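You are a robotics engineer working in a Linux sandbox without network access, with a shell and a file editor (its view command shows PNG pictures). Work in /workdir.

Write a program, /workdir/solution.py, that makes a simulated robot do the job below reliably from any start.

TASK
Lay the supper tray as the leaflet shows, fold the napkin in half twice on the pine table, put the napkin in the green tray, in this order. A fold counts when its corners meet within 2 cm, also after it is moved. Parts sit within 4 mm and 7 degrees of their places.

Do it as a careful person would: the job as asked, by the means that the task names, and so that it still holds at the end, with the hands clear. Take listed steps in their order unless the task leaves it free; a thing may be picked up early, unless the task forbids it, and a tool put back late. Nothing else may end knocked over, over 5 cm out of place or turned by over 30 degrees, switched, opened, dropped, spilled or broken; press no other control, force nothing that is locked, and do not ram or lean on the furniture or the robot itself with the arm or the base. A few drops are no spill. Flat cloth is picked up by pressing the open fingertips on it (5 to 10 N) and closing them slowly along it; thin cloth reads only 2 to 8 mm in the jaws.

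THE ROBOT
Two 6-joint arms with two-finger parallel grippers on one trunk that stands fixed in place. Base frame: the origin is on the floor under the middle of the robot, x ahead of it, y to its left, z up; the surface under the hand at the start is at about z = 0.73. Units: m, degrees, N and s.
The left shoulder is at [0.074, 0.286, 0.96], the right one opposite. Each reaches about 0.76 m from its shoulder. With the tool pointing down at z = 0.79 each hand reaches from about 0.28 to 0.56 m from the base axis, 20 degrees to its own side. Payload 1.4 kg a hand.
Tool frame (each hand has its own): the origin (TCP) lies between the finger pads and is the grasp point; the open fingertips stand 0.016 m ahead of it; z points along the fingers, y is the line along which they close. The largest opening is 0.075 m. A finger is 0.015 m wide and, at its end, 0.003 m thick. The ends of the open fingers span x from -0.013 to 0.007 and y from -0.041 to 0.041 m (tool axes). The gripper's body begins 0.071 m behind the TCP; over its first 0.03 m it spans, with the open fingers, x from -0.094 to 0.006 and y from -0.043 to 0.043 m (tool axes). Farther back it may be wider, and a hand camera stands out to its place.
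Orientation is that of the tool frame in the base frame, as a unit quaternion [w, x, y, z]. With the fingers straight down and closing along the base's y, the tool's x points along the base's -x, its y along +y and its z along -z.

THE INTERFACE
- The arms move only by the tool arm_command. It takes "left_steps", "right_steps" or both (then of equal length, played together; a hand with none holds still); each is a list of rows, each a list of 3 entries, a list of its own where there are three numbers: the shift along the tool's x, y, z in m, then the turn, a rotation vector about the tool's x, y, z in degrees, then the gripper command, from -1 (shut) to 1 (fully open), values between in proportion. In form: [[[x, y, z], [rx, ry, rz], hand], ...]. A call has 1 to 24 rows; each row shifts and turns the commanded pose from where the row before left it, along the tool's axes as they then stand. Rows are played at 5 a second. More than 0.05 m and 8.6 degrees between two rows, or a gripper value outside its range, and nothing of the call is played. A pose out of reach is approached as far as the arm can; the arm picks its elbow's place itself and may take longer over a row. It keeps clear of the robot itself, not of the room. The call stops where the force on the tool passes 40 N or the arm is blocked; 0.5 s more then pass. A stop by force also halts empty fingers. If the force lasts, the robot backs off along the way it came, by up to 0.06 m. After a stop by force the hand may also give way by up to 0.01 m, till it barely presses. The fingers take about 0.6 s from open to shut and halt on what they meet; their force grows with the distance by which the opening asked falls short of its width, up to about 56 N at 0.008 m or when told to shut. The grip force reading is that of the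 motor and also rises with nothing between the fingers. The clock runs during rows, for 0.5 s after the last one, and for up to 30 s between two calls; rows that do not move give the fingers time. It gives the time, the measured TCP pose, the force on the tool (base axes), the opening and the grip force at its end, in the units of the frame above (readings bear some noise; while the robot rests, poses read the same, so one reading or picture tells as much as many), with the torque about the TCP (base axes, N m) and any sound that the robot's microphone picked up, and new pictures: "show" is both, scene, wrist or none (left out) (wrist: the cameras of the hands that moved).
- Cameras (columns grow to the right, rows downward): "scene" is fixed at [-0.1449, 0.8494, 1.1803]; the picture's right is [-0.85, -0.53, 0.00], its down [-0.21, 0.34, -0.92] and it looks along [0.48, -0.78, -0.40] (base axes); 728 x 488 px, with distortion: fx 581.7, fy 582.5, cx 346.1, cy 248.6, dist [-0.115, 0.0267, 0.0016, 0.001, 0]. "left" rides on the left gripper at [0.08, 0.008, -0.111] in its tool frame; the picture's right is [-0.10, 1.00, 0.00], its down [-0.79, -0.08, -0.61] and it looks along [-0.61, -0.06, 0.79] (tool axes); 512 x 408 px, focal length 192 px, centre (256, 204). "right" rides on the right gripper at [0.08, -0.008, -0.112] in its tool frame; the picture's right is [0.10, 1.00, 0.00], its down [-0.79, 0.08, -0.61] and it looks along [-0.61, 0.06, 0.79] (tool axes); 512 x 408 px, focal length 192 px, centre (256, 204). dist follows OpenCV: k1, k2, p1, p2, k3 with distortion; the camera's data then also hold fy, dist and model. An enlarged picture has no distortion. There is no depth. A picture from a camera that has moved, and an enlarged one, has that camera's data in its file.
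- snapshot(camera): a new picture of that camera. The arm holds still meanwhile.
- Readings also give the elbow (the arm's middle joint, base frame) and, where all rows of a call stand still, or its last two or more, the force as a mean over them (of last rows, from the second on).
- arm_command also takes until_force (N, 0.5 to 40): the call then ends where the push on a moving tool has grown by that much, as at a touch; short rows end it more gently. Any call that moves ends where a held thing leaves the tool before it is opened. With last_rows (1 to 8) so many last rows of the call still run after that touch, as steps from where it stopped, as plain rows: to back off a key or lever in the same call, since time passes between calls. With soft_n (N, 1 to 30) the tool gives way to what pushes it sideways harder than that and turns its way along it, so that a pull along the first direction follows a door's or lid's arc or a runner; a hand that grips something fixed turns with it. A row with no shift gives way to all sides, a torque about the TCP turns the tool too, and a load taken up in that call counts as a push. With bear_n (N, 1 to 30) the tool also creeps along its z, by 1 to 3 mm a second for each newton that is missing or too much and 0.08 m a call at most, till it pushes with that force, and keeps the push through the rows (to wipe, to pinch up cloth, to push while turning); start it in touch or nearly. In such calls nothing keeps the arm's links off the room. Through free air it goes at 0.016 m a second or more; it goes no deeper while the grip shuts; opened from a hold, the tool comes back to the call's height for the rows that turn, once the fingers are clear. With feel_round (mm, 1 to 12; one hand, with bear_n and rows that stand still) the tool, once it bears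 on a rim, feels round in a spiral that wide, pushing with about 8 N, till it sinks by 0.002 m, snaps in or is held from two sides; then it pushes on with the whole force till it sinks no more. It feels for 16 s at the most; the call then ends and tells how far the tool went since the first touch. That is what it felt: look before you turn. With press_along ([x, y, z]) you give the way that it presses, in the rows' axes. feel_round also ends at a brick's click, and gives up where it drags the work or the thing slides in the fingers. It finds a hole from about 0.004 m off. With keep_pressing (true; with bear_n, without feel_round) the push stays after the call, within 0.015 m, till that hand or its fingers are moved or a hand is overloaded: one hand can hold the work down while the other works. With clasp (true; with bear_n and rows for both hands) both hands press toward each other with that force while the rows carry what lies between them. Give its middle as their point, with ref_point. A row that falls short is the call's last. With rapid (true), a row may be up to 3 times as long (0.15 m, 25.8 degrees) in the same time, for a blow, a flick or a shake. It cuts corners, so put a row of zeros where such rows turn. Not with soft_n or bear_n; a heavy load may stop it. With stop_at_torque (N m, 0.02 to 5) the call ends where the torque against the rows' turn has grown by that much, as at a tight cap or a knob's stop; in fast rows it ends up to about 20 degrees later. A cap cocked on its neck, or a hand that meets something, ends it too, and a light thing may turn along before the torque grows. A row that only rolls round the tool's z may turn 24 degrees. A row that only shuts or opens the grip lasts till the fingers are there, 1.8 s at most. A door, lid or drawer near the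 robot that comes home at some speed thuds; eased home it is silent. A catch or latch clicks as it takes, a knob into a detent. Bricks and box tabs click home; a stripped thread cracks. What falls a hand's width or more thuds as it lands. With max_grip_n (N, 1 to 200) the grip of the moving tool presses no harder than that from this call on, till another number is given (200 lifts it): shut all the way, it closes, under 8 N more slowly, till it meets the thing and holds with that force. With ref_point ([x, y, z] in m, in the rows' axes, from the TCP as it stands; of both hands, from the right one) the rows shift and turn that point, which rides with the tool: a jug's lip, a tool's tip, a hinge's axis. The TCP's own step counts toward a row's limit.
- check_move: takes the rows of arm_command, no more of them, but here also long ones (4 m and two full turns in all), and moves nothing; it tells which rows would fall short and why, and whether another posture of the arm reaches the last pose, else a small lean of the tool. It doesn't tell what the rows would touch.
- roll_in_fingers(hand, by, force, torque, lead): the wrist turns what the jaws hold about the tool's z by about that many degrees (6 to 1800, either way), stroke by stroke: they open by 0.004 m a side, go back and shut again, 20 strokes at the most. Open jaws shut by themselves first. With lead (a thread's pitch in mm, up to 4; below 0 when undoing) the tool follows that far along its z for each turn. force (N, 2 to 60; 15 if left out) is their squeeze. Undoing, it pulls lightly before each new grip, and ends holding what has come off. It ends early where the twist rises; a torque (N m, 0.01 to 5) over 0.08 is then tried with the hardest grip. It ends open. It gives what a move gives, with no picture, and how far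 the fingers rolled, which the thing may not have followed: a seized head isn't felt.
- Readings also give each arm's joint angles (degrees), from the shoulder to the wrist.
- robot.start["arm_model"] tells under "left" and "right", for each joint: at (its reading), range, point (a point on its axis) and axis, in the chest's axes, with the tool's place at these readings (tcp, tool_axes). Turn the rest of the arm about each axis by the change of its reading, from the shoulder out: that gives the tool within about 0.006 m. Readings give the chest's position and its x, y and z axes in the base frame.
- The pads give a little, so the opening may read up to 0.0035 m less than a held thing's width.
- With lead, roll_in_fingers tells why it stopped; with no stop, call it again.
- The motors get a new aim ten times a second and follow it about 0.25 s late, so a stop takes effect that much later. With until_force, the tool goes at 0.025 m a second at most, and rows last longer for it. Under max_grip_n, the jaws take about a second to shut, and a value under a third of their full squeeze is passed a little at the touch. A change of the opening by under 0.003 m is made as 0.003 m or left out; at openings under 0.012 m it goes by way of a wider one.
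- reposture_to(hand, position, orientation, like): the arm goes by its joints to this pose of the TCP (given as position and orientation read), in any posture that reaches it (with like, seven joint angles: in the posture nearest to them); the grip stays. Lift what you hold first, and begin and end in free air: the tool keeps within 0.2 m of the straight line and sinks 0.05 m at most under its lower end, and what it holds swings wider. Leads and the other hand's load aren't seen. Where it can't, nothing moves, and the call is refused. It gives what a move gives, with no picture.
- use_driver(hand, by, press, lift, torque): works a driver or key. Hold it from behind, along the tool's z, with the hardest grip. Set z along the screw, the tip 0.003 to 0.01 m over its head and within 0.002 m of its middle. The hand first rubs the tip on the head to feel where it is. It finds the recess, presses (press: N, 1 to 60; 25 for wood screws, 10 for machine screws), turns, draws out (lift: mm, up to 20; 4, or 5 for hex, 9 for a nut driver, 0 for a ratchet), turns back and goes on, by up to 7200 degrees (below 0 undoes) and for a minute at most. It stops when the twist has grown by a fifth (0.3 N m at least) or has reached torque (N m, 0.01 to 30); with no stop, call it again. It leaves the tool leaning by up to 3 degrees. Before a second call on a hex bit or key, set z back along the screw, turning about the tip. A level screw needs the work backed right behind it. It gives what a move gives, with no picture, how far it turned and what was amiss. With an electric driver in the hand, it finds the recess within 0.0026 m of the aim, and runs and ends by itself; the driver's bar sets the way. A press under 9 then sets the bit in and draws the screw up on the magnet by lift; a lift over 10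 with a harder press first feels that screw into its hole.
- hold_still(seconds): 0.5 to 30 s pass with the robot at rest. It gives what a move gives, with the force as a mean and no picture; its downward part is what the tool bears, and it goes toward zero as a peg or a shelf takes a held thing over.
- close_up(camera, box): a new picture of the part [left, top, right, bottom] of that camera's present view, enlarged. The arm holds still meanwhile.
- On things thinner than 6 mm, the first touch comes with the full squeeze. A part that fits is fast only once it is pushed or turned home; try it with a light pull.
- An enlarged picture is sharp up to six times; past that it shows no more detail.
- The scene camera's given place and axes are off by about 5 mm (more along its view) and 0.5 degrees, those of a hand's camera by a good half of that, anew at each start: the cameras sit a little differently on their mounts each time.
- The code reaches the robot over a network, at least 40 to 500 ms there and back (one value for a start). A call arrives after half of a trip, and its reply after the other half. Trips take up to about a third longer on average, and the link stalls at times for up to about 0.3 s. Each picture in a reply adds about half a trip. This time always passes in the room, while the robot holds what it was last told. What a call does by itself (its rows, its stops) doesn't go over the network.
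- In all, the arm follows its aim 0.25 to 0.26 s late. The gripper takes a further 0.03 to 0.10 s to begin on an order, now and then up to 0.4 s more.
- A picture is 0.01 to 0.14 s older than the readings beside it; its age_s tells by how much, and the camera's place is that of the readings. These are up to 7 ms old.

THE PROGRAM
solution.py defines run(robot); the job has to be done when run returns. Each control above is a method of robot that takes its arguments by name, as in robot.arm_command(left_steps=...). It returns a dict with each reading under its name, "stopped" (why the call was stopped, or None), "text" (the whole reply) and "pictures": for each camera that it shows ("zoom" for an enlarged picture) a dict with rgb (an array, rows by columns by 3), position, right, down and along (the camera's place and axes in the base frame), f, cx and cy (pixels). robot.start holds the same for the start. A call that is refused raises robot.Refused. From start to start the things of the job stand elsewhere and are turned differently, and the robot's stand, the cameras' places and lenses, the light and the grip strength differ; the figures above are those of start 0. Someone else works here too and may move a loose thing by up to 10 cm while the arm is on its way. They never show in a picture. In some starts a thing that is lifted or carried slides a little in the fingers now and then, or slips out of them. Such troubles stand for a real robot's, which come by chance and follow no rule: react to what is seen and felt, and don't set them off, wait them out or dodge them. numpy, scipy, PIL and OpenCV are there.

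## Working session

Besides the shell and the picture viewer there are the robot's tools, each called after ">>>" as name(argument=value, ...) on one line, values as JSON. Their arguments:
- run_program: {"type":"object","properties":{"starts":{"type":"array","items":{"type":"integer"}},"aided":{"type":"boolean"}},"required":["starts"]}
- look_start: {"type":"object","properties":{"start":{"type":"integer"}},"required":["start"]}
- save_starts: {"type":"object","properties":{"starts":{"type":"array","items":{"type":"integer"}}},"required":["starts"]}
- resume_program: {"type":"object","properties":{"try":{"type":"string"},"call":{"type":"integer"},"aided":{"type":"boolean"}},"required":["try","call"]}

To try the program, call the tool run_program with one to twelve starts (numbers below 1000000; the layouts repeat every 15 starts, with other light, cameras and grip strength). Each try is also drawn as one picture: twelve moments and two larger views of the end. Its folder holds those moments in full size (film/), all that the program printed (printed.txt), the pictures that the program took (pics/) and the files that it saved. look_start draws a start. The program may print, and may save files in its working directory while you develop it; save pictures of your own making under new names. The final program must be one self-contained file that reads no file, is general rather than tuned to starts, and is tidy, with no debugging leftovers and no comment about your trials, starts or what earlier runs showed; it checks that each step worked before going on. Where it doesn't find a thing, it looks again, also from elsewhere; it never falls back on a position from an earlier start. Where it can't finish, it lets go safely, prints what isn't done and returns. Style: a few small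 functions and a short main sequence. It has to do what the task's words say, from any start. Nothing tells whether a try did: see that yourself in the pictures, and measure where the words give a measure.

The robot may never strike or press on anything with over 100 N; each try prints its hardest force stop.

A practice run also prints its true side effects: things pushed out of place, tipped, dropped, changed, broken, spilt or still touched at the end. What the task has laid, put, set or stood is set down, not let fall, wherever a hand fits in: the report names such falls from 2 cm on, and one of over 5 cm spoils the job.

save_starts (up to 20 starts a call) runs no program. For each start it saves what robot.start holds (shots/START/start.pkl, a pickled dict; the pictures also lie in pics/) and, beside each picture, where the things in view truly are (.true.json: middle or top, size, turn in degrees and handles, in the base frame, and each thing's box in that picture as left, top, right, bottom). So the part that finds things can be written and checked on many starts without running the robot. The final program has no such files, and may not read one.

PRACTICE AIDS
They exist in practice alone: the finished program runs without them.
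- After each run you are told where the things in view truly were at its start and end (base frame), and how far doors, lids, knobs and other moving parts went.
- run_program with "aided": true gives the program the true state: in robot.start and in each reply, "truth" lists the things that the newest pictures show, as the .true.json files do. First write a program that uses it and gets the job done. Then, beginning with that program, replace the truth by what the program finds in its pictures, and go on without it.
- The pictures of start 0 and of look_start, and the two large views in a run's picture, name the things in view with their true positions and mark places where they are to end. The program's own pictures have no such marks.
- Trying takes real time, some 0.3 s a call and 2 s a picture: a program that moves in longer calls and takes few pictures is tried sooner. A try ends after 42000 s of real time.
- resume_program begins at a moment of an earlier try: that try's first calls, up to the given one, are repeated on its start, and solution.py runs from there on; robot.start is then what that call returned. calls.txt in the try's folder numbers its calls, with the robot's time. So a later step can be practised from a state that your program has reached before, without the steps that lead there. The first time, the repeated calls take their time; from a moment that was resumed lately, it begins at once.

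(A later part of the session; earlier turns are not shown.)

```bash
cd /workdir; cat src/j_folding.py src/k_main.py
```

```text
# ---------------------------------------------------------------- folding the napkin

GATHERING = 0.049    # the opening from which the jaws gather the first fold
INSET = 0.016        # how far from the napkin's sides they do so


def extent(values):
    if len(values) < 10:
        raise Failed("the napkin's edge is not in sight")
    return np.quantile(values, (0.002, 0.998))


def ends_of(view, frame, height=0.0):
    """Where the napkin begins and ends along this frame's y axis."""
    x, y = cloth_points(from_above(view, TABLE + height), frame).T
    TRACE("NOTE ends", np.round(extent(y[np.abs(x) < 0.02]) * 1e3))  # DEV
    return extent(y[np.abs(x) < 0.02])


def end_of_strip(view, frame, side):
    """How far the middle of the strip's left (1) or right (-1) end lies from this frame's origin."""
    x, y = cloth_points(from_above(view), frame).T
    edge = extent(y[np.abs(x) < 0.02])[int(side > 0)]
    hem = extent(x[np.abs(y - edge + side * 0.025) < 0.01])[1]
    TRACE("NOTE end", round((hem - NAPKIN / 4) * 1e3), round(edge * 1e3))  # DEV
    return np.array([np.clip(hem - NAPKIN / 4, -0.015, 0.015), edge, 0])


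def side_of(view, frame):
    """Of the napkin's side at this frame's origin: where it begins and ends along x, and where it lies along y."""
    masks = from_above(view)
    masks["cloth"] = ndimage.binary_dilation(masks["cloth"], iterations=7, mask=masks["pale"])    # seen flat, it pales
    x, y = cloth_points(masks, frame).T
    outward = y * view.arm.side
    near, far = extent(x[(outward < -0.02) & (outward > -0.06)])
    TRACE("side", view.arm.hand, round(near * 1e3), round(far * 1e3))  # DEV
    return near, far, view.arm.side * extent(outward[np.abs(x) < 0.03])[1]


def from_side(arm, frame, spot):
    """The tool's pose at this spot when it faces the napkin's side as squarely as the arm's reach allows."""
    for yaw in (90, 83, 76):
        with contextlib.suppress(Failed):
            choices = [frame[:3, :3] @ pointing(-arm.side * yaw, tilt) for tilt in range(5, 41, 5)]
            return tips_at(spot, reaching(arm, [spot, spot + HOVER * UP], choices, GATHERING))
    raise Failed("the napkin is out of reach")


def aim_at_middle(arms, frame, biases):
    """The hands' poses on the middles of the napkin's two sides, and how much of each side's length is in rucks."""
    sides = {arm: frame @ pose((0, arm.side * NAPKIN / 2, 0)) for arm in arms}
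    targets = {arm: from_side(arm, frame, apply(sides[arm], (0, -arm.side * INSET, CLOTH))) for arm in arms}
    rucks = {}
    for (arm, view), bias in zip(hover(targets, GATHERING).items(), biases):
        near, far, edge = side_of(view, sides[arm])
        if abs(edge) > 0.025 or abs(near + far) > 0.06:
            spread_napkin(arms, rucked=True)
            raise Failed("the napkin's side is not where it was seen")
        spot = apply(sides[arm], ((near + far) / 2 + bias, edge - arm.side * INSET, CLOTH))
        targets[arm] = from_side(arm, frame, spot)
        rucks[arm] = NAPKIN - (far - near)
    return targets, rucks


def pinch_ridge(frame, targets):
    """Pinch up a ridge across the napkin; for each hand, how much more than half of the cloth lies beyond it."""
    press(targets, 9)
    for arm in targets:
        feel_height(arm, CLOTH)
    rub(targets, 0.018)
    TRACE("napkin", "gathered")  # DEV
    ease_off(targets, 0.005, 0.011)
    reply, ridge = shut(list(targets), 0.009, show="wrist"), 0.021
    TRACE("napkin", "pinched")  # DEV
    return np.array([side_of(look(arm, reply), pose(tip(arm) + arm.side * INSET * frame[:3, 1], frame[:3, :3]))[1]
                     for arm in targets]) + ridge - NAPKIN / 2


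def take_by_middle(arms):
    """Spread the napkin and pinch up its middle line, one hand at each side; its frame and the hands' poses."""
    biases = np.zeros(2)
    for leeway in np.linspace(0, 0.005, 9):    # each try leaves a crease
        frame = spread_napkin(arms, rucked=leeway > 0)
        targets, rucks = aim_at_middle(arms, frame, biases)
        rucked = {arm: targets[arm] for arm in arms if not -0.018 < rucks[arm] < 0.01 + 4 * leeway}
        if not rucked:
            skews = pinch_ridge(frame, targets)
            if np.ptp([*skews, 0]) < 0.0095 + leeway and all(0.0004 < arm.opening < 0.004 for arm in arms):
                return frame, targets
            biases = np.clip(biases + 0.004 * np.sign(skews) * (np.abs(skews) > 0.008), -0.005, 0.005)
        print("Trying the first fold again:", "the napkin is rucked" if rucked else "its middle line was missed")
        smooth(rucked or targets)
    raise Failed("the fingers do not get hold of the napkin's middle line")


def rub(targets, opening):
    """Slowly close or open the fingers while they press at these poses."""
    stroke({arm: [(target, width, arm.load) for width in np.linspace(arm.asked, opening, 7)[1:]]
            for arm, target in targets.items()})


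def smooth(targets):
    """Draw a ridge flat by opening the fingers while they press on either side of it."""
    grip(list(targets), 0.032)
    press(targets, 9)
    rub(targets, WIDE)
    TRACE("napkin", "smoothed")  # DEV
    ease_off(targets, 0.01, 0.03, HOVER)


def place_for_strip(arm):
    """Where the napkin is to lie after its first fold: beyond the tray, its left end in easy reach of this arm."""
    def strain(middles, yaw):
        wrist = middles + (apply(flat_pose(0, 0, 0, yaw), (-0.085, 0.14, 0)) - arm.chain.points[0])[:2]
        too_far = np.maximum(np.linalg.norm(wrist, axis=1) - 0.455, 0)
        return (0.0004 * yaw) ** 2 + 0.015 * (middles[:, 1] - wish[1, 3]) ** 2 + 0.013 * too_far ** 2

    gaps = {"green tray": 0.05, "tray": 0.022, "stand": 0.025, "leaflet": 0.005}
    wish = flat_pose(arm.estimate.get("tray")[0] + 0.22, -0.125)
    return free_place(arm.estimate, (0.1, NAPKIN / 2), gaps, wish, strain)[0]


def fold_across(arms):
    """The first fold: lift the napkin by its middle line and lay it down with both halves trailing."""
    estimate, place = arms[0].estimate, place_for_strip(arms[1])
    TRACE("NOTE strip", np.round(place[:2, 3] - [estimate.get("tray")[0], 0], 3), round(yaw_of(place[:3, 0])))  # DEV
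    frame, targets = take_by_middle(arms)
    axes = {arm: frame[:3, :3].T @ targets[arm][:3, :3] for arm in arms}
    half = np.linalg.norm(tip(arms[0]) - tip(arms[1])) / 2 + 0.001
    hem = apply(place, np.linspace((0.1, -half, 0.005), (0.1, half, 0.005), 9))
    run = np.clip(min(box_gaps(estimate, hem + 0.05 * UP, ["leaflet"]).min() - 0.045,
                      0.66 - np.linalg.norm((hem[0] - arms[1].chain.points[0])[:2])), 0, 0.04)
    TRACE("NOTE strip", "run", round(run * 1e3))  # DEV

    def station(arm, base, x, height, lean):
        point = apply(base, (x, arm.side * half, height))
        leans = sorted(range(0, 61, 5), key=lambda other: abs(other - lean))
        return tips_at(point, reaching(arm, [point], [base[:3, :3] @ leaned(axes[arm], AHEAD, a) for a in leans], 0))

    move({arm: [shifted(arm.tool(), 0.04 * UP), station(arm, frame, 0, 0.175, 10),
                station(arm, place, 0.1 + run, 0.17, 40)] for arm in arms}, step=0.02)
    check_held(arms)
    # On this arc the cloth stays taut, so its hems trail and can't buckle under.
    way = [(0.095 + run, 0.15, 40), (0.0, 0.128, 40), (-0.052, 0.085, 35), (-0.078, 0.035, 25), (-0.09, 0.012, 25)]
    move({arm: [station(arm, place, *stop) for stop in way] for arm in arms}, step=0.02)
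    check_held(arms)
    move({arm: [shifted(arm.tool(), (-0.002, 0, 0.004))] for arm in arms}, opening=0.016)
    move({arm: [shifted(arm.tool(), by) for by in ((-0.006, 0, 0.025), (0, 0, 0.075))] for arm in arms}, step=0.015)
    expect_napkin(arms, place[:3, 3])


def layer_left(arm, end):
    """Whether cloth still lies flat beyond the outer finger, which then has taken the top layer alone."""
    beyond = np.abs((GRID - tip(arm)[:2]) @ end[:2, :2] - (0.015, 0.021)) < (0.01, 0.007)
    return from_above(glance(arm))["cloth"][beyond.all(axis=2)].mean() > 0.5


def scoop_end(arm, end):
    """Gather both layers at this frame's origin: one finger holds them down, the other sweeps in from the table.

    It tells the hand's axes, and how far beyond the strip's middle line the hand holds.
    """
    wide, narrow, force, depth = 0.052, 0.022, 6, 0.044
    axes = reaching(arm, [apply(end, (0, -0.02, height)) for height in (0, HOVER)],
                    [end[:3, :3] @ pointing(0, tilt) for tilt in range(20, 36, 2)], wide)

    def sweep(opening):
        rolled = leaned(axes, -end[:3, 1], np.degrees(step / opening))
        return finger_at(apply(end, (0, -depth, 2 * CLOTH)), rolled, -end[:3, 1], opening)

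    # A thin hold means that the cloth slid away under the inner finger, so that finger is then set lower.
    for step, thinnest, straight_hem in ((0.002, 0.00205, 1), (0.001, 0.0018, 0), (0.0014, 0.0014, 0)):
        end = end @ pose(end_of_strip(hover({arm: sweep(wide)}, wide)[arm], end, 1) * (straight_hem, 1, 1))
        press({arm: sweep(wide)}, force)
        feel_height(arm, CLOTH)
        TRACE("tips", arm)  # DEV
        stroke({arm: [(sweep(opening), opening, force) for opening in np.linspace(wide, narrow, 8)[1:]]})
        ease_off({arm: advanced(arm.tool(), 0.3 * difference(arm.tool(), sweep(narrow)))}, 0.004, 0.008)
        TRACE("tips", arm)  # DEV
        shut([arm], 0.007)
        for _ in range(3):
            if arm.opening > 0.004:    # the hem stands across the jaws; it turns when they move off it
                grip([arm], 0.018, 2)
                steer({arm: shifted(arm.tool(), 0.006 * end[:3, 0])})
                grip([arm], 0.0, 3)
                thinnest = min(thinnest, 0.0018)
                TRACE("NOTE unjam", round(arm.opening * 1e3, 1))  # DEV
        TRACE("tips", arm)  # DEV
        TRACE("picture0", arm)  # DEV
        TRACE("napkin", "scooped")  # DEV
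        if thinnest < arm.opening < 0.004 and not layer_left(arm, end):
            return axes, (tip(arm) - end[:3, 3]) @ end[:3, 0]
        grip([arm], narrow, 2)
        move({arm: [shifted(arm.tool(), HOVER * UP)]}, step=0.012)
    raise Failed("the fingers do not hold the two layers neatly")


def find_folded(arms, shares, within):
    """The frame of the napkin, which should be folded to these shares of its depth and width."""
    corners, model = find_napkin(arms)[0], SQUARE * (*shares, 0) * NAPKIN / 2
    frame = frame_of(corners, model)
    if np.linalg.norm(corners - apply(frame, model), axis=1).max() > within:
        raise Failed("the napkin's corners do not meet")
    return frame


def crease(arm, edge, spots, yaw, opening):
    """Press the fold at this frame's origin flat, with the fingertips at these spots."""
    def target(x, y):
        point = apply(edge, (x, y, 3 * CLOTH))
        choices = [edge[:3, :3] @ pointing(yaw, tilt) for tilt in (10, 15, 20, 25, 30, 35, 5)]
        return {arm: tips_at(point, reaching(arm, [point, point + HOVER * UP], choices, opening))}

    edge = edge @ pose(ends_of(hover(target(0, -0.02), opening)[arm], edge, 0.008)[1] * LEFT)
    for spot in spots:
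        move({arm: [shifted(target(*spot)[arm], 0.04 * UP)]})
        press(target(*spot), 8)
        ease_off(target(*spot), 0.01, 0.025, 0.04)


def stripe_gaps(view, end):
    """Where along this frame's x axis the stripe next to the napkin's open end is covered or bent."""
    x, y = ((GRID[from_above(view, TABLE + 4 * CLOTH)["white"]] - end[:2, 3]) @ end[:2, :2]).T
    bins, lines = np.linspace(-0.06, 0.06, 16), []
    for skew in np.arange(-0.25, 0.26, 0.05):
        cells = np.histogram2d(x, y - skew * x, (bins, np.linspace(0.018, 0.066, 13)))[0]
        lines += list((cells[:, 1:] + cells[:, :-1]).T > 0)
    return bins[1:][~max(lines, key=np.sum)] - 0.004


def skim(arm, way, opening):
    """Go down from the first of these poses to the second, and on through the others close above the cloth."""
    move({arm: way[:1]}, opening=opening)
    move({arm: way[1:2]}, step=0.012)
    steer({arm: way[1]})
    move({arm: way[2:]}, step=0.008)


def lay_wings(arm, end):
    """Where a corner of the top layer stays turned back, hook a finger under it and tip it over; the end's frame."""
    arc = np.array([(0.03, 0.105, 0.06), (0.03, 0.105, 0.011), (0.04, 0.062, 0.01), (0.045, 0.055, 0.022),
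                    (0.047, 0.04, 0.029), (0.05, 0.02, 0.022), (0.05, 0.005, 0.012), (0.05, -0.02, 0.011),
                    (0.05, -0.02, 0.06)])
    choices = [leaned(pointing(0, tilt), -LEFT, lean) for lean in (20, 10, 0) for tilt in (20, 15, 25, 30, 10, 35, 5)]
    side = 0
    for _ in range(4):
        above = apply(end, (0, 0.04, 0.04))
        axes = reaching(arm, [above + HOVER * UP], [end[:3, :3] @ pointing(0, tilt) for tilt in (20, 25, 30)], 0.016)
        view = look(arm, move({arm: [tips_at(above + HOVER * UP, axes)]}, opening=0.016, show="wrist"))
        end = end @ pose(ends_of(view, end)[0] * LEFT)
        gaps = stripe_gaps(view, end)
        TRACE("NOTE gaps", np.round(gaps * 1e3))  # DEV
        TRACE("napkin", "wings")  # DEV
        if not len(gaps):
            break
        side = -side if side and np.ptp(gaps) > 0.06 else np.copysign(1, gaps.mean())
        points = apply(end, arc * (side, 1, 1))
        axes = reaching(arm, points, [end[:3, :3] @ choice for choice in choices], 0)
        skim(arm, [tips_at(point, axes) for point in points], 0.0)
    return end


def press_corner(arm, end):
    """Stroke the outermost corner out and press it down, as it may have been bent."""
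    points = apply(end, [(0.035, 0.055, 0.05), (0.035, 0.055, 0.011), (0.063, 0.022, 0.01)])
    axes = reaching(arm, points, [end[:3, :3] @ pointing(0, tilt) for tilt in (20, 15, 25, 30, 10, 35, 5)], 0.028)
    skim(arm, [tips_at(point, axes) for point in points], 0.028)
    target = tips_at(points[-1] - 0.007 * UP, axes)
    stroke({arm: [(target, arm.asked, force) for force in (0, 3, 6, 8, 8)]})
    ease_off({arm: target}, 0.01, 0.025, HOVER)


def fold_along(arms):
    """The second fold: roll the strip's left end over to its right end, low above the cloth, and stroke it out."""
    left, right = arms
    strip = find_folded(arms, (0.48, 1), 0.02)
    TRACE("napkin", "FOLD1")  # DEV
    move({left: [lookout(0.3, 0.2, 1.02, -10, 15)]})
    # Left round, the first fold is a stiff tube that would wind up instead of bending over.
    first_fold = strip @ flat_pose(-0.24 * NAPKIN, 0.08, 0, 90)
    crease(right, first_fold, [(x, -0.012) for x in (-0.05, -0.03, 0.03, 0.05)], -90, 0.04)
    TRACE("napkin", "pressed")  # DEV
    axes, beyond = scoop_end(right, strip @ pose(NAPKIN / 2 * LEFT))
    end = strip @ pose(-NAPKIN / 2 * LEFT)
    last = reaching(right, [apply(end, (0, y, 0.01)) for y in (-0.02, 0.04)],
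                    [end[:3, :3] @ pointing(0, tilt) for tilt in (20, 25, 30, 15)], 0.016)

    def station(y, height):
        point, share = apply(end, (beyond + 0.003, y, height)), np.interp(y, (0.12, 0.25), (1, 0))
        return tips_at(point, reaching(right, [point], [turn(share * turn_of(last @ axes.T)) @ axes], 0))

    way = [(0.279, 0.034), (0.244, 0.052), (0.14, 0.052), (0.08, 0.045)]
    for stops in (way, way[-1:], way[-1:]):
        reply = move({right: [station(*stop) for stop in stops]}, step=0.012, show="wrist")
        check_held([right])
        slid = end_of_strip(look(right, reply), end, -1)
        end = end @ pose(slid)
        if slid[1] > -0.012:
            break
    move({right: [station(0.047, 0.045), station(0.035, 0.018)]}, step=0.012)
    TRACE("napkin", "down")  # DEV
    move({right: [station(0.033, 0.013)]}, step=0.006, opening=0.016)
    move({right: [station(-0.0225, 0.011), station(-0.0225, 0.06)]}, step=0.012)
    end = lay_wings(right, end)
    press_corner(right, end)
    expect_napkin(arms, apply(end, (0, NAPKIN / 4, 0)))
    TRACE("scene", apply(end, (0, 0.08, 0)), 0.14)  # DEV


def take_by_fold(arm, edge):
    """Slide one finger under the fold at this frame's origin and shut the other on it; the hand's tilt."""
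    wide, lift, outward = 0.04, 0.027, edge[:3, 1]
    axes = reaching(arm, [apply(edge, (0, y, z)) for y, z in ((-0.03, 0.02), (0, 0.02), (0, 0.02 + HOVER))],
                    [edge[:3, :3] @ leaned(pointing(0, tilt), -LEFT, lean)
                     for lean in (58, 52, 45) for tilt in np.arange(5, 41, 2.5)], wide)

    def below(y, height=0.002, opening=wide, flatter=0):
        return finger_at(apply(edge, (0, y, height)), leaned(axes, -outward, flatter), outward, opening)

    more = next((more for more in (8, 4) if ease_of(arm, below(-0.008, lift, 0, more), 0) > 0.7), 0)
    TRACE("NOTE more", more)  # DEV
    # A thin hold has only the outer layer. A fold that has no overhang gets one when its foot is pushed in.
    for depth, thinnest in ((0.019, 0.00185), (0.029, 0.0016), (0.036, 0.001)):
        fold = ends_of(hover({arm: below(0.012)}, wide)[arm], edge, 0.008)[1]
        if abs(fold) > 0.03:
            raise Failed("the fold is not where it was seen")
        press({arm: below(fold + 0.01)}, 2.5)
        felt = (arm.tool() - below(0))[2, 3]
        stroke({arm: [(below(fold + y, felt + 0.002), wide, 0.3) for y in np.linspace(0.01, -depth - 0.003, 6)]})
        TRACE("drift", "under", {arm: below(fold - depth, felt + 0.002)})  # DEV
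        TRACE("tips", arm)  # DEV
        # The better the jaws are in line with the cloth, the less they roll its outer layer round the fold.
        rows = [(0.008, wide, more / 2)] + [(lift - 0.3 * width, width, more) for width in np.linspace(wide, 0, 7)]
        stroke({arm: [(below(fold - depth, felt + height, width, flatter), width, 0)
                      for height, width, flatter in rows]})
        TRACE("tips", arm)  # DEV
        TRACE("HELD", round(arm.opening * 1e3, 1))  # DEV
        TRACE("napkin", "held")  # DEV
        if arm.opening > thinnest:
            return np.degrees(np.arcsin(edge[:3, 0] @ axes[:, 2]))
        grip([arm], wide, 2)
        move({arm: [below(fold + 0.015, felt + lift)]}, step=0.015)
    raise Failed("the fingers do not get hold of the fold")


def draw_into_tray(arm, tilt):
    """Draw the napkin over the green tray's rim, its open end trailing, and lay it down inside."""
    green = arm.estimate.where("green tray")

    def station(y, height, lean):
        for ahead, back, raised in itertools.product((0, 0.01, 0.025), range(0, 41, 8), (0, 12, 24)):
            axes = green[:3, :3] @ leaned(pointing(0, tilt - back), -LEFT, lean - raised)
            target = tips_at(apply(green, (ahead, y, height)), axes)
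            if ease_of(arm, target, 0.016) > 0.6 and allowed(arm, [shifted(target, -0.005 * AHEAD)], arm.asked):
                TRACE("station", ahead, back, raised)  # DEV
                return target
        raise Failed("the green tray is out of reach")

    move({arm: [shifted(arm.tool(), (0, 0.02, 0.03))]}, step=0.012)
    for stop in [(-0.17, 0.075, 42), (-0.07, 0.065, 42), (0, 0.055, 42), (0.066, 0.04, 30), (0.07, 0.025, 25)]:
        move({arm: [station(*stop)]}, step=0.016)
        check_held([arm])
    TRACE("scene", tip(arm) - (0, 0.06, 0.02), 0.17)  # DEV
    TRACE("napkin", "carried")  # DEV
    grip([arm], 0.016, 2)
    for stop in [(0.1, 0.07, 25), (0.08, 0.13, 12)]:
        move({arm: [station(*stop)]}, step=0.02)


def put_away(arms):
    """Crease the napkin's last fold, take it there and put it in the green tray."""
    left, right = arms
    edge = find_folded(arms, (0.48, 0.51), 0.027) @ pose(NAPKIN / 4 * LEFT)
    TRACE("napkin", "FOLD2")  # DEV
    crease(right, edge, [(x, -0.02) for x in (0.04, -0.04, 0)], 0, 0.014)    # so that it can't roll when it is gripped
    TRACE("napkin", "creased")  # DEV
    if np.linalg.norm((edge[:3, 3] - left.chain.points[0])[:2]) > 0.655:    # too far for the left hand
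        spot = apply(edge, (0, -0.025, 2 * CLOTH))
        pull({right: [(spot, spot + 0.06 * edge[:3, 1])]})
        edge = edge @ pose(0.06 * LEFT)
        TRACE("napkin", "drawn")  # DEV
    move({right: [shifted(right.tool(), (-0.035, 0, 0.065)), lookout(0.33, -0.33, 0.95, 20, 5)]})
    TRACE("scene", edge[:3, 3], 0.12)  # DEV
    draw_into_tray(left, take_by_fold(left, edge))
    inside = np.abs(cloth_points(overview(arms), left.estimate.where("green tray"))).max(axis=1) < GREEN_HALF + 0.01
    TRACE("NOTE inside", round(inside.mean(), 3), len(inside))  # DEV
    TRACE("scene", left.estimate.get("green tray")[:3], 0.14)  # DEV
    TRACE("napkin", "TRAY")  # DEV
    if inside.mean() < 0.95:
        raise Failed("the napkin is not inside the green tray")


# ---------------------------------------------------------------- the job

def leave_cloth(arms):
    """Open the fingers and raise the hands that are near the table."""
    rows = {}
    for arm in arms:
        if tip(arm)[2] < CLEAR:
            arm.load, eased = 0.0, advanced(arm.aim, difference(arm.aim, arm.reading) / 2)
            rows[arm] = [(eased, arm.asked)] + [(shifted(arm.reading, height * UP), max(arm.asked, 0.02))
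                                                for height in (0.003, 0.006, 0.02, 0.04, 0.06)]
    if rows:
        play(rows)


def attempt(step, arms):
    """Do a step with the napkin, and try again if it fails."""
    for tries_left in reversed(range(4)):
        try:
            return step(arms)
        except Failed as trouble:
            leave_cloth(arms)
            if not tries_left:
                raise
            print(f"Trying again: {trouble}")


def lay_tray(arms):
    left, right = arms
    move({left: [lookout(0.33, 0.4, 0.93, 0)]})
    search(right, list(VESSELS))
    for name in VESSELS:
        lay(right, name, seen=True)
    travel(right, shifted(right.tool(), HOVER * UP), WIDE)
    expect_napkin(arms, sum(left.estimate.get(name)[:3] for name in TRAYS) / 2 + 0.12 * AHEAD)
    attempt(spread_napkin, arms)    # it may cover a chopstick
    move({left: [shifted(left.tool(), 0.05 * LEFT), lookout(0.33, 0.4, 0.93, 0)]})
    for name in STICKS:
        lay(right, name)
    for tries in range(6):
        square_sticks(right)
        wrong = misplaced(right, min(0.0034 + 0.0002 * tries, 0.004))
        TRACE("final", right)  # DEV
        if not wrong:
            return
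        for name in wrong:
            if tries % 3 == 2 or not in_place(right.estimate, name, 0.0034, across=0.5):
                # Close up, a chopstick is seen at a slant, so part of its offset along its length would come again.
                along = offset_of(right.estimate, name)[1, 3]
                lay(right, name, True, np.clip(-0.6 * along, -0.0025, 0.0025) * (name in STICKS and abs(along) < 0.008))
    raise Failed(f"the {wrong[0]} is not in its place")


def run(robot):
    estimate = Estimate()
    arms = [Arm(robot, hand, estimate) for hand in HANDS]
    TRACE("arms", arms)  # DEV
    undone = ["laying the tray", "the first fold", "the second fold", "putting the napkin in the green tray"]
    try:
        survey(arms)
        lay_tray(arms)
        for step in (fold_across, fold_along, put_away):
            undone.pop(0)
            attempt(step, arms)
    except (Failed, robot.Refused) as trouble:
        print(f"Not done: {', '.join(undone)} ({trouble})")
        for arm in arms:
            with contextlib.suppress(robot.Refused):
                let_go(arm)
```

```bash
cd /workdir; cat src/a_base.py src/d_moving.py src/g_laying.py
```

```text
"""Lay the supper tray, fold the napkin twice and put it in the green tray.

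The arms' readings are several degrees off, so each picture of a known thing
also refines a model of each arm's errors. All poses are 4 x 4 matrices in the
base frame, and are true poses unless they are called readings.
"""
import contextlib
import functools
import itertools
from collections import namedtuple

import cv2
import numpy as np
from scipy import ndimage, signal
from scipy.spatial.transform import Rotation

TABLE = 0.73
HANDS = ("left", "right")
WIDE = 0.075    # largest opening of the jaws
TIP = 0.016     # how far the fingertips stand ahead of the TCP
STRETCHED = np.radians(25)    # with less bend in its elbow an arm no longer follows well
AHEAD, LEFT, UP = np.eye(3)


class Failed(Exception):
    """A step of the job could not be done."""


# ---------------------------------------------------------------- geometry

def unit(v):
    return v / np.maximum(np.linalg.norm(v, axis=-1, keepdims=True), 1e-12)


def turn(rotvec):
    return cv2.Rodrigues(np.array(rotvec, float))[0]


def turn_of(rotation):
    return Rotation.from_matrix(rotation).as_rotvec()


def pose(position=(0, 0, 0), rotation=np.eye(3)):
    result = np.eye(4)
    result[:3, :3], result[:3, 3] = rotation, position
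    return result


def flat_pose(x, y, z=TABLE, yaw=0.0):
    return pose((x, y, z), turn(UP * np.radians(yaw)))


def yaw_of(direction):
    return np.degrees(np.arctan2(direction[1], direction[0]))


def level(frame):
    return flat_pose(*frame[:3, 3], yaw_of(frame[:3, 0]))


def lean_of(frame):
    return np.degrees(np.arccos(np.clip(frame[2, 2], -1, 1)))


def apply(frame, points):
    return np.asarray(points) @ frame[:3, :3].T + frame[:3, 3]


def shifted(frame, by):
    return pose(frame[:3, 3] + by, frame[:3, :3])


def difference(a, b):
    """The shift and the turn, in base axes, that lead from pose a to pose b."""
    return np.r_[b[:3, 3] - a[:3, 3], turn_of(b[:3, :3] @ a[:3, :3].T)]


def advanced(frame, by):
    return pose(frame[:3, 3] + by[:3], turn(by[3:]) @ frame[:3, :3])


def pointing(yaw, tilt=0.0, roll=0.0):
    """Tool axes with the fingers leaning from straight down: by tilt toward yaw, by roll to the left of it."""
    return Rotation.from_euler("ZXY", [yaw, roll, 180 - tilt], degrees=True).as_matrix()


def tips_at(point, rotation):
    return pose(point - TIP * rotation[:, 2], rotation)


def finger_at(point, rotation, side, opening):
    """The tool's pose when the tip of the finger on that side is at the point."""
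    return tips_at(point - rotation[:, 1] * np.sign(rotation[:, 1] @ side) * opening / 2, rotation)


def leaned(rotation, toward, degrees):
    return turn(np.cross(toward, UP) * np.radians(degrees)) @ rotation


def circle(radius, count=48):
    angles = np.linspace(0, 2 * np.pi, count, endpoint=False)
    return radius * np.c_[np.cos(angles), np.sin(angles), np.zeros(count)]


class Chain:
    """Kinematics of one arm; joint angles are in radians."""

    def __init__(self, model, chest):
        self.used = [j for j, axis in enumerate(model["axis"]) if any(axis)]
        self.axes = unit(np.array(model["axis"])[self.used])
        self.points = np.array(model["point"])[self.used] + chest
        self.home = np.radians(model["at"])[self.used]
        self.limits = np.radians(model["range"])[self.used]
        self.tool = pose(model["tcp"] + chest, turn(turn_of(np.transpose(model["tool_axes"]))))

    def forward(self, joints):
        """The tool's pose and its Jacobian."""
        frame, axes, points = np.eye(4), [], []
        for axis, point, angle in zip(self.axes, self.points, joints - self.home):
            axes.append(frame[:3, :3] @ axis)
            points.append(apply(frame, point))
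            rotation = turn(axis * angle)
            frame = frame @ pose(point - rotation @ point, rotation)
        frame = frame @ self.tool
        return frame, np.c_[np.cross(axes, frame[:3, 3] - points), axes].T

    def inverse(self, target, joints):
        """Joint angles that come nearest to the target, and the distance left over."""
        for _ in range(25):
            frame, jacobian = self.forward(joints)
            error = difference(frame, target)
            if np.abs(error).max() < 2e-5:
                break
            step = jacobian.T @ np.linalg.solve(jacobian @ jacobian.T + 1e-5 * np.eye(6), error)
            joints = joints + step * min(1.0, 0.5 / np.abs(step).max())
            joints[2] = max(joints[2], STRETCHED - 0.15)
        return joints, np.linalg.norm(error)


class Estimate:
    """A Kalman filter over named groups of unknowns."""

    def __init__(self):
        self.mean, self.cov, self.slots = np.zeros(0), np.zeros((0, 0)), {}

    def reset(self, name, mean, sigma):
        if name not in self.slots:
            self.slots[name] = len(self.mean) + np.arange(len(sigma))
            self.mean = np.pad(self.mean, (0, len(sigma)))
            self.cov = np.pad(self.cov, (0, len(sigma)))
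        self.fade(name, 0.0, sigma)
        self.mean[self.slots[name]] = mean

    def fade(self, name, kept, sigma):
        """Keep only a share of a group, and add new uncertainty to it."""
        slot = self.slots[name]
        self.mean[slot] *= kept
        self.cov[slot] *= kept
        self.cov[:, slot] *= kept
        self.cov[slot, slot] += np.square(sigma)

    def get(self, name, mean=None):
        return (self.mean if mean is None else mean)[self.slots[name]]

    def put(self, name, frame, sigma):
        self.reset(name, np.r_[frame[:3, 3], turn_of(frame[:3, :3])], sigma)

    def where(self, name, mean=None):
        values = self.get(name, mean)
        return pose(values[:3], turn(values[3:]))

    def solve(self, residuals, names, mean, outlier):
        """A robust Gauss-Newton step from mean; the result is not yet taken over."""
        errors = residuals(mean)
        jacobian = np.zeros((len(errors), len(mean)))
        for i in np.concatenate([self.slots[name] for name in names]):
            nudged = mean.copy()
            nudged[i] += 1e-6
            jacobian[:, i] = (residuals(nudged) - errors) / 1e-6
        prior, step = np.linalg.inv(self.cov), np.zeros(len(mean))
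        for scale in outlier * np.array([4, 2, 1, 1, 1]):
            weighted = jacobian.T / (1 + ((errors + jacobian @ step) / scale) ** 2) ** 2
            cov = np.linalg.inv(prior + weighted @ jacobian)
            step = cov @ (prior @ (self.mean - mean) - weighted @ errors)
        return mean + step, (cov + cov.T) / 2

    def update(self, residuals, names, outlier):
        self.mean, self.cov = self.solve(residuals, names, self.mean, outlier)


# ---------------------------------------------------------------- moving

PLAY = np.radians(0.45)    # how far a joint at rest may lag behind its command


def row(begin, end, opening):
    step = np.linalg.inv(begin) @ end
    return [step[:3, 3].tolist(), np.degrees(turn_of(step[:3, :3])).tolist(),
            float(np.clip(2 * opening / WIDE - 1, -1, 1))]


def allowed(arm, path, opening):
    """Whether the arm can pass through these poses, with a little to spare toward the robot's body."""
    if min(map(arm.room, path)) < 1:
        return False
    readings = [arm.aim] + [arm.reading_for(shifted(target, (-0.005, 0, 0))) for target in path]
    steps = [row(a, b, opening) for a, b in zip(readings, readings[1:])]
    return "fall short" not in arm.robot.check_move(**{arm.hand + "_steps": steps})["text"]


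def play(rows, show="none", **options):
    """Send each arm's rows of (reading, opening); the reply to the last call."""
    count = max(map(len, rows.values()))
    for first in range(0, count, 24):
        steps = {}
        for arm, own in rows.items():
            for reading, arm.asked in own[first:first + 24]:
                reading = arm.drawn_in(reading)
                steps.setdefault(arm.hand + "_steps", []).append(row(arm.aim, reading, arm.asked))
                arm.aim = reading
        reply = arm.robot.arm_command(**steps, show=show if first + 24 >= count else "none", **options)
        reply["stopped"] = reply["stopped"] or next((key for key in reply if "out of reach" in key), None)
        for arm in rows:
            arm.read(reply)
            jacobian = arm.chain.forward(arm.joints)[1]
            lag = np.clip(np.linalg.pinv(jacobian) @ difference(arm.reading, arm.aim), -PLAY, PLAY)
            if reply["stopped"]:
                arm.aim, arm.load = arm.reading, 0.0
            elif not arm.load:
                arm.aim = advanced(arm.reading, jacobian @ lag)
        if reply["stopped"]:
            break
    return reply


def move(paths, step=0.03, opening=None, **options):
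    """Lead each arm through its poses, the arms in step with each other; the opening is for the last leg."""
    rows, stations = {arm: [(arm.aim, None)] for arm in paths}, list(zip(*paths.values()))
    for targets in stations:
        for arm, target in zip(paths, targets):
            arm.check_reach(target)
        legs = {arm: (rows[arm][-1][0], difference(rows[arm][-1][0], arm.reading_for(target)))
                for arm, target in zip(paths, targets)}
        count = 1 + int(max(max(np.linalg.norm(way[:3]) / step, np.linalg.norm(way[3:]) / 0.14)
                            for _, way in legs.values()))
        for arm, (begin, way) in legs.items():
            jaws = opening if opening is not None and targets is stations[-1] else arm.asked
            rows[arm] += [(advanced(begin, way * (i + 1) / count), jaws) for i in range(count)]
    settling = 3 if "show" in options else 0    # a picture is older than its readings
    reply = play({arm: own[1:] + settling * own[-1:] for arm, own in rows.items()}, **options)
    if reply["stopped"] and "until_force" not in options:
        raise Failed(f"a move was stopped: {reply['stopped']}")
    return reply


def grip(arms, opening, count=1, **options):
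    return play({arm: [(arm.aim, value) for value in np.linspace(arm.asked, opening, count + 1)[1:]]
                 for arm in arms}, **options)


def holding(arm):
    return arm.asked < 0.001 < arm.opening


def steer(targets):
    """A short move, reckoned from where the hands have got to, which makes up for the joints' friction."""
    errors = {arm: difference(arm.tool(), target) for arm, target in targets.items()}
    count = 1 + int(max(np.linalg.norm(error * [1, 1, 1, 0.1, 0.1, 0.1]) for error in errors.values()) / 0.007)
    reply = play({arm: [(advanced(arm.aim, error * (i + 1) / count), arm.asked) for i in range(count)]
                  for arm, error in errors.items()})
    TRACE("steer", *[np.round(difference(t, a.tool())[:3] * 1e3, 1) for a, t in targets.items()])  # DEV
    if reply["stopped"]:
        raise Failed(f"a move was stopped: {reply['stopped']}")


def glance(arm, around=None):
    """A new picture from this hand: all of its view, or enlarged to just hold the points."""
    if around is None:
        return View(arm, arm.robot.snapshot(camera=arm.hand)["pictures"][arm.hand])
    lens = arm.robot.start["pictures"][arm.hand]
    size = np.array(lens["rgb"].shape[1::-1])
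    local = apply(np.linalg.inv(arm.tool() @ arm.camera_in_tool()), around)
    pixels = lens["f"] * local[:, :2] / np.maximum(local[:, 2:], 1e-3) + [lens["cx"], lens["cy"]]
    low = np.clip(pixels.min(axis=0), 0, size - 64)
    box = np.r_[low, np.clip(pixels.max(axis=0), low + 64, size)]
    return View(arm, arm.robot.close_up(camera=arm.hand, box=[int(v) for v in box])["pictures"]["zoom"])


# ---------------------------------------------------------------- laying the tray

def holds(name):
    """Ways to hold a thing, as the tilt and the tool's pose in the thing's frame."""
    if name in STICKS:
        return [(tilt, tips_at(np.array([0, -0.017, -0.002]), pointing(90, tilt))) for tilt in (0, -10, 10)]
    vessel, tilts = VESSELS[name], (0, 10, 20, 30, 35, 40, 45, 50)
    if 2 * vessel.radius < WIDE:
        # A tall one can also be taken at arm's length, with the very fingertips.
        grips = [(tilt, 0) for tilt in tilts] + [(55, 0.006), (60, 0.006), (60, 0.011)] * (vessel.height > 0.05)
        return [(tilt, pose((-0.002 - back, 0, 0.7 * vessel.height + 0.006 + 0.45 * back), pointing(0, tilt)))
                for tilt, back in grips]
    return [(tilt, tips_at(np.array([0.0002 * tilt - 0.005, side * (vessel.radius - 0.005), vessel.height - 0.015]),
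                           pointing(0, tilt, -11 * side))) for side in (1, -1) for tilt in tilts]


def plan_grip(arm, name, opening):
    """The tool's poses, in the thing's frame, to take it where it is and to put it on its place."""
    estimate, plans = arm.estimate, []
    # A vessel may be turned about its upright; a chopstick rolls about its length to suit the jaws.
    angles = np.arange(-135, 136, 15) if name in VESSELS else np.arange(0, 41, 5)
    spins = [pose(rotation=turn(np.radians(angle) * np.eye(3)[2 if name in VESSELS else 1])) for angle in angles]
    ends = level(estimate.where(name)), place_of(estimate, name)
    hands = hand_points(opening), hand_points(OPENINGS[name][2])

    def cost(tool, hand):
        gap = clearance(estimate, apply(tool, hand), name)
        room = min(arm.room(tool), arm.room(shifted(tool, HOVER * UP))) if gap > 0.003 else -1
        return 0.01 / min(gap, 0.02) + 8 / min(room, 35) if room > 2 else np.inf

    @functools.cache
    def free(end, spin, hold):
        tool = ends[end] @ spins[spin] @ holds(name)[hold][1]
        return allowed(arm, [shifted(tool, (-0.003, 0, HOVER)), tool], opening)

    turning = np.abs(np.subtract.outer(angles, angles)) / 300 if name in VESSELS else np.add.outer(angles, angles) / 30
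    for k, (tilt, hold) in enumerate(holds(name)):
        costs = np.add.outer(*([cost(end @ spin @ hold, hand) for spin in spins] for end, hand in zip(ends, hands)))
        plans += [(costs[i, j] + turning[i, j] + abs(tilt) / 50, i, j, k)
                  for i, j in np.argwhere(np.isfinite(costs)) if abs(angles[i] - angles[j]) < 170]
    for _, i, j, k in sorted(plans):
        if free(0, i, k) and free(1, j, k):
            TRACE("plan", name, round(_, 2), "tilt", holds(name)[k][0], "spins", angles[i], angles[j])  # DEV
            return spins[i] @ holds(name)[k][1], spins[j] @ holds(name)[k][1]
    raise Failed(f"the {name} can't be reached")


def pick_up(arm, name, hold, opening):
    """Close in on a thing, looking once more just before the fingers reach it, and take it; the hold it got."""
    estimate = arm.estimate

    def above(height):
        return shifted(level(estimate.where(name)) @ hold, height * UP)

    travel(arm, above(HOVER), opening)
    look(arm)
    for heights in ([0.03], [0.012, 0.0]):
        if not measure(arm, name, level(estimate.where(name)), 0.55):    # part of a rim may not stand out
            raise Failed(f"the {name} is no longer there")
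        for height in heights:
            steer({arm: above(height)})
    TRACE("picture", arm, name)  # DEV
    if np.linalg.norm(difference(arm.tool(), above(0))[:3]) > 0.006:
        raise Failed(f"the fingers did not get round the {name}")
    grip([arm], 0.0, 4, max_grip_n=30)
    if not holding(arm):
        raise Failed(f"the fingers missed the {name}")
    # The shutting jaws bring the thing to their middle.
    aside = np.linalg.inv(arm.tool())[1] @ above(0)[:, 3]
    return np.linalg.inv(estimate.where(name)) @ arm.tool() @ pose((0, aside, 0))


def set_down(arm, name, hold, nudge):
    """Carry a thing to its place, see how it lies in the fingers, and lower it till it all but touches."""
    estimate = arm.estimate
    points = np.r_[hand_points(arm.opening), apply(np.linalg.inv(hold), BODIES[name])]
    path = plan_way(arm, arm.tool(), place_of(estimate, name) @ hold, points, (0.026, 0.045, 0.08), name)
    move({arm: path[:1]}, step=0.008)
    move({arm: path[1:]}, step=0.02)
    for heights in ([0.02, 0.015], [0.011, 0.007, 0.003, 0]):
        view = look(arm)
        if not holding(arm):
            raise Failed(f"the {name} slipped out of the fingers")
        if "tray" not in view.trays and find_tray(view, "tray", False):
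            return set_down(arm, name, hold, nudge)
        if measure(arm, name, arm.tool() @ np.linalg.inv(hold)):
            hold = np.linalg.inv(estimate.where(name)) @ arm.tool()
        TRACE("error", arm, name)  # DEV
        for height in heights:
            steer({arm: place_of(estimate, name) @ pose((0, nudge, height)) @ hold})
    TRACE("picture", arm, name)  # DEV
    grip([arm], max(OPENINGS[name][2], arm.opening + 0.0033), 2)
    steer({arm: shifted(arm.tool(), HOVER * UP)})


def let_go(arm):
    """Lower what the hand holds till it touches down, open the fingers and raise the hand."""
    if holding(arm):
        for _ in range(3):
            grip([arm], 0.0, 20, bear_n=3)
        grip([arm], min(WIDE, arm.opening + 0.012), 2)
    if arm.tool()[2, 3] < CLEAR:
        play({arm: [(shifted(arm.aim, height * UP), arm.asked) for height in np.linspace(0.01, 0.06, 6)]})


def offset_of(estimate, name):
    return np.linalg.inv(place_of(estimate, name)) @ estimate.where(name)


def in_place(estimate, name, within, across=1.0):
    """Whether a thing sits on its place; of a chopstick's offset across its length only that share counts."""
    off = offset_of(estimate, name)
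    TRACE("off", name, np.round(off[:3, 3] * 1e3, 1), round(lean_of(off), 1))  # DEV
    if name in VESSELS:    # a vessel that stands level near its ring stands in it
        return np.linalg.norm(off[:3, 3]) < 0.005 and lean_of(off) < 3.5
    return np.hypot(across * off[0, 3], off[1, 3]) < within and abs(yaw_of(off[:3, 0])) < 4


def lay(arm, name, seen=False, nudge=0.0):
    """Put a thing on its place, aiming to the left by the nudge, and try again till it is seen to sit there."""
    estimate = arm.estimate
    for tries in range(7):
        if not seen:
            search(arm, [name])
        if in_place(estimate, name, min(0.003 + 0.0003 * tries, 0.004)):
            return
        beside = name in STICKS and np.linalg.norm(offset_of(estimate, name)[:3, 3]) < 0.04
        opening = OPENINGS[name][2 if beside else 0]
        try:
            grip([arm], opening, 2)    # how near the hand may come to the robot's body depends on it
            take, put = plan_grip(arm, name, opening)
            set_down(arm, name, put @ np.linalg.inv(take) @ pick_up(arm, name, take, opening), nudge)
            look(arm)
            seen = measure(arm, name, place_of(estimate, name))
        except Failed as trouble:
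            print(f"Trying the {name} again: {trouble}")
            let_go(arm)
            seen = False
    raise Failed(f"the {name} is not in its place")


def square_sticks(arm):
    """Close the jaws loosely round both chopsticks, as laying the second one pushes the first aside."""
    middle = np.mean([place_of(arm.estimate, name) for name in STICKS], axis=0)
    apart = min(abs(difference(*map(arm.estimate.where, STICKS))[:3] @ middle[:3, 0]), 0.011)
    grip([arm], 0.034, 2)
    for roll in range(0, 26, 5):
        target = middle @ tips_at(np.array([0.0006, -0.005, -0.004 - 0.00015 * roll]), pointing(90, 0, roll))
        if allowed(arm, [shifted(target, (-0.003, 0, HOVER)), target], arm.asked):
            travel(arm, shifted(target, 0.03 * UP), arm.asked)
            look(arm)
            for height in (0.012, 0.005, 0, 0, 0):
                steer({arm: shifted(target, height * UP)})
                aside = abs(difference(arm.tool(), target)[:3] @ middle[:3, 0])
                if not height and aside < 0.001:
                    break
            TRACE("NOTE squeeze", round(apart * 1e3, 1), round(aside * 1e3, 1))  # DEV
            grip([arm], apart + 0.0076 + aside, 3)
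            TRACE("tips", arm)  # DEV
            grip([arm], 0.03, 2)
            return steer({arm: shifted(target, HOVER * UP)})


def misplaced(arm, within):
    """Look over the tray: the things that are not in their places."""
    estimate = arm.estimate
    travel(arm, estimate.where("tray") @ lookout(0.012, -0.007, 0.18, 25, 0), WIDE)
    look(arm)
    for name in [name for name in PLACES if not measure(arm, name, place_of(estimate, name))]:
        search(arm, [name])
    return [name for name in PLACES if not in_place(estimate, name, within)]
```

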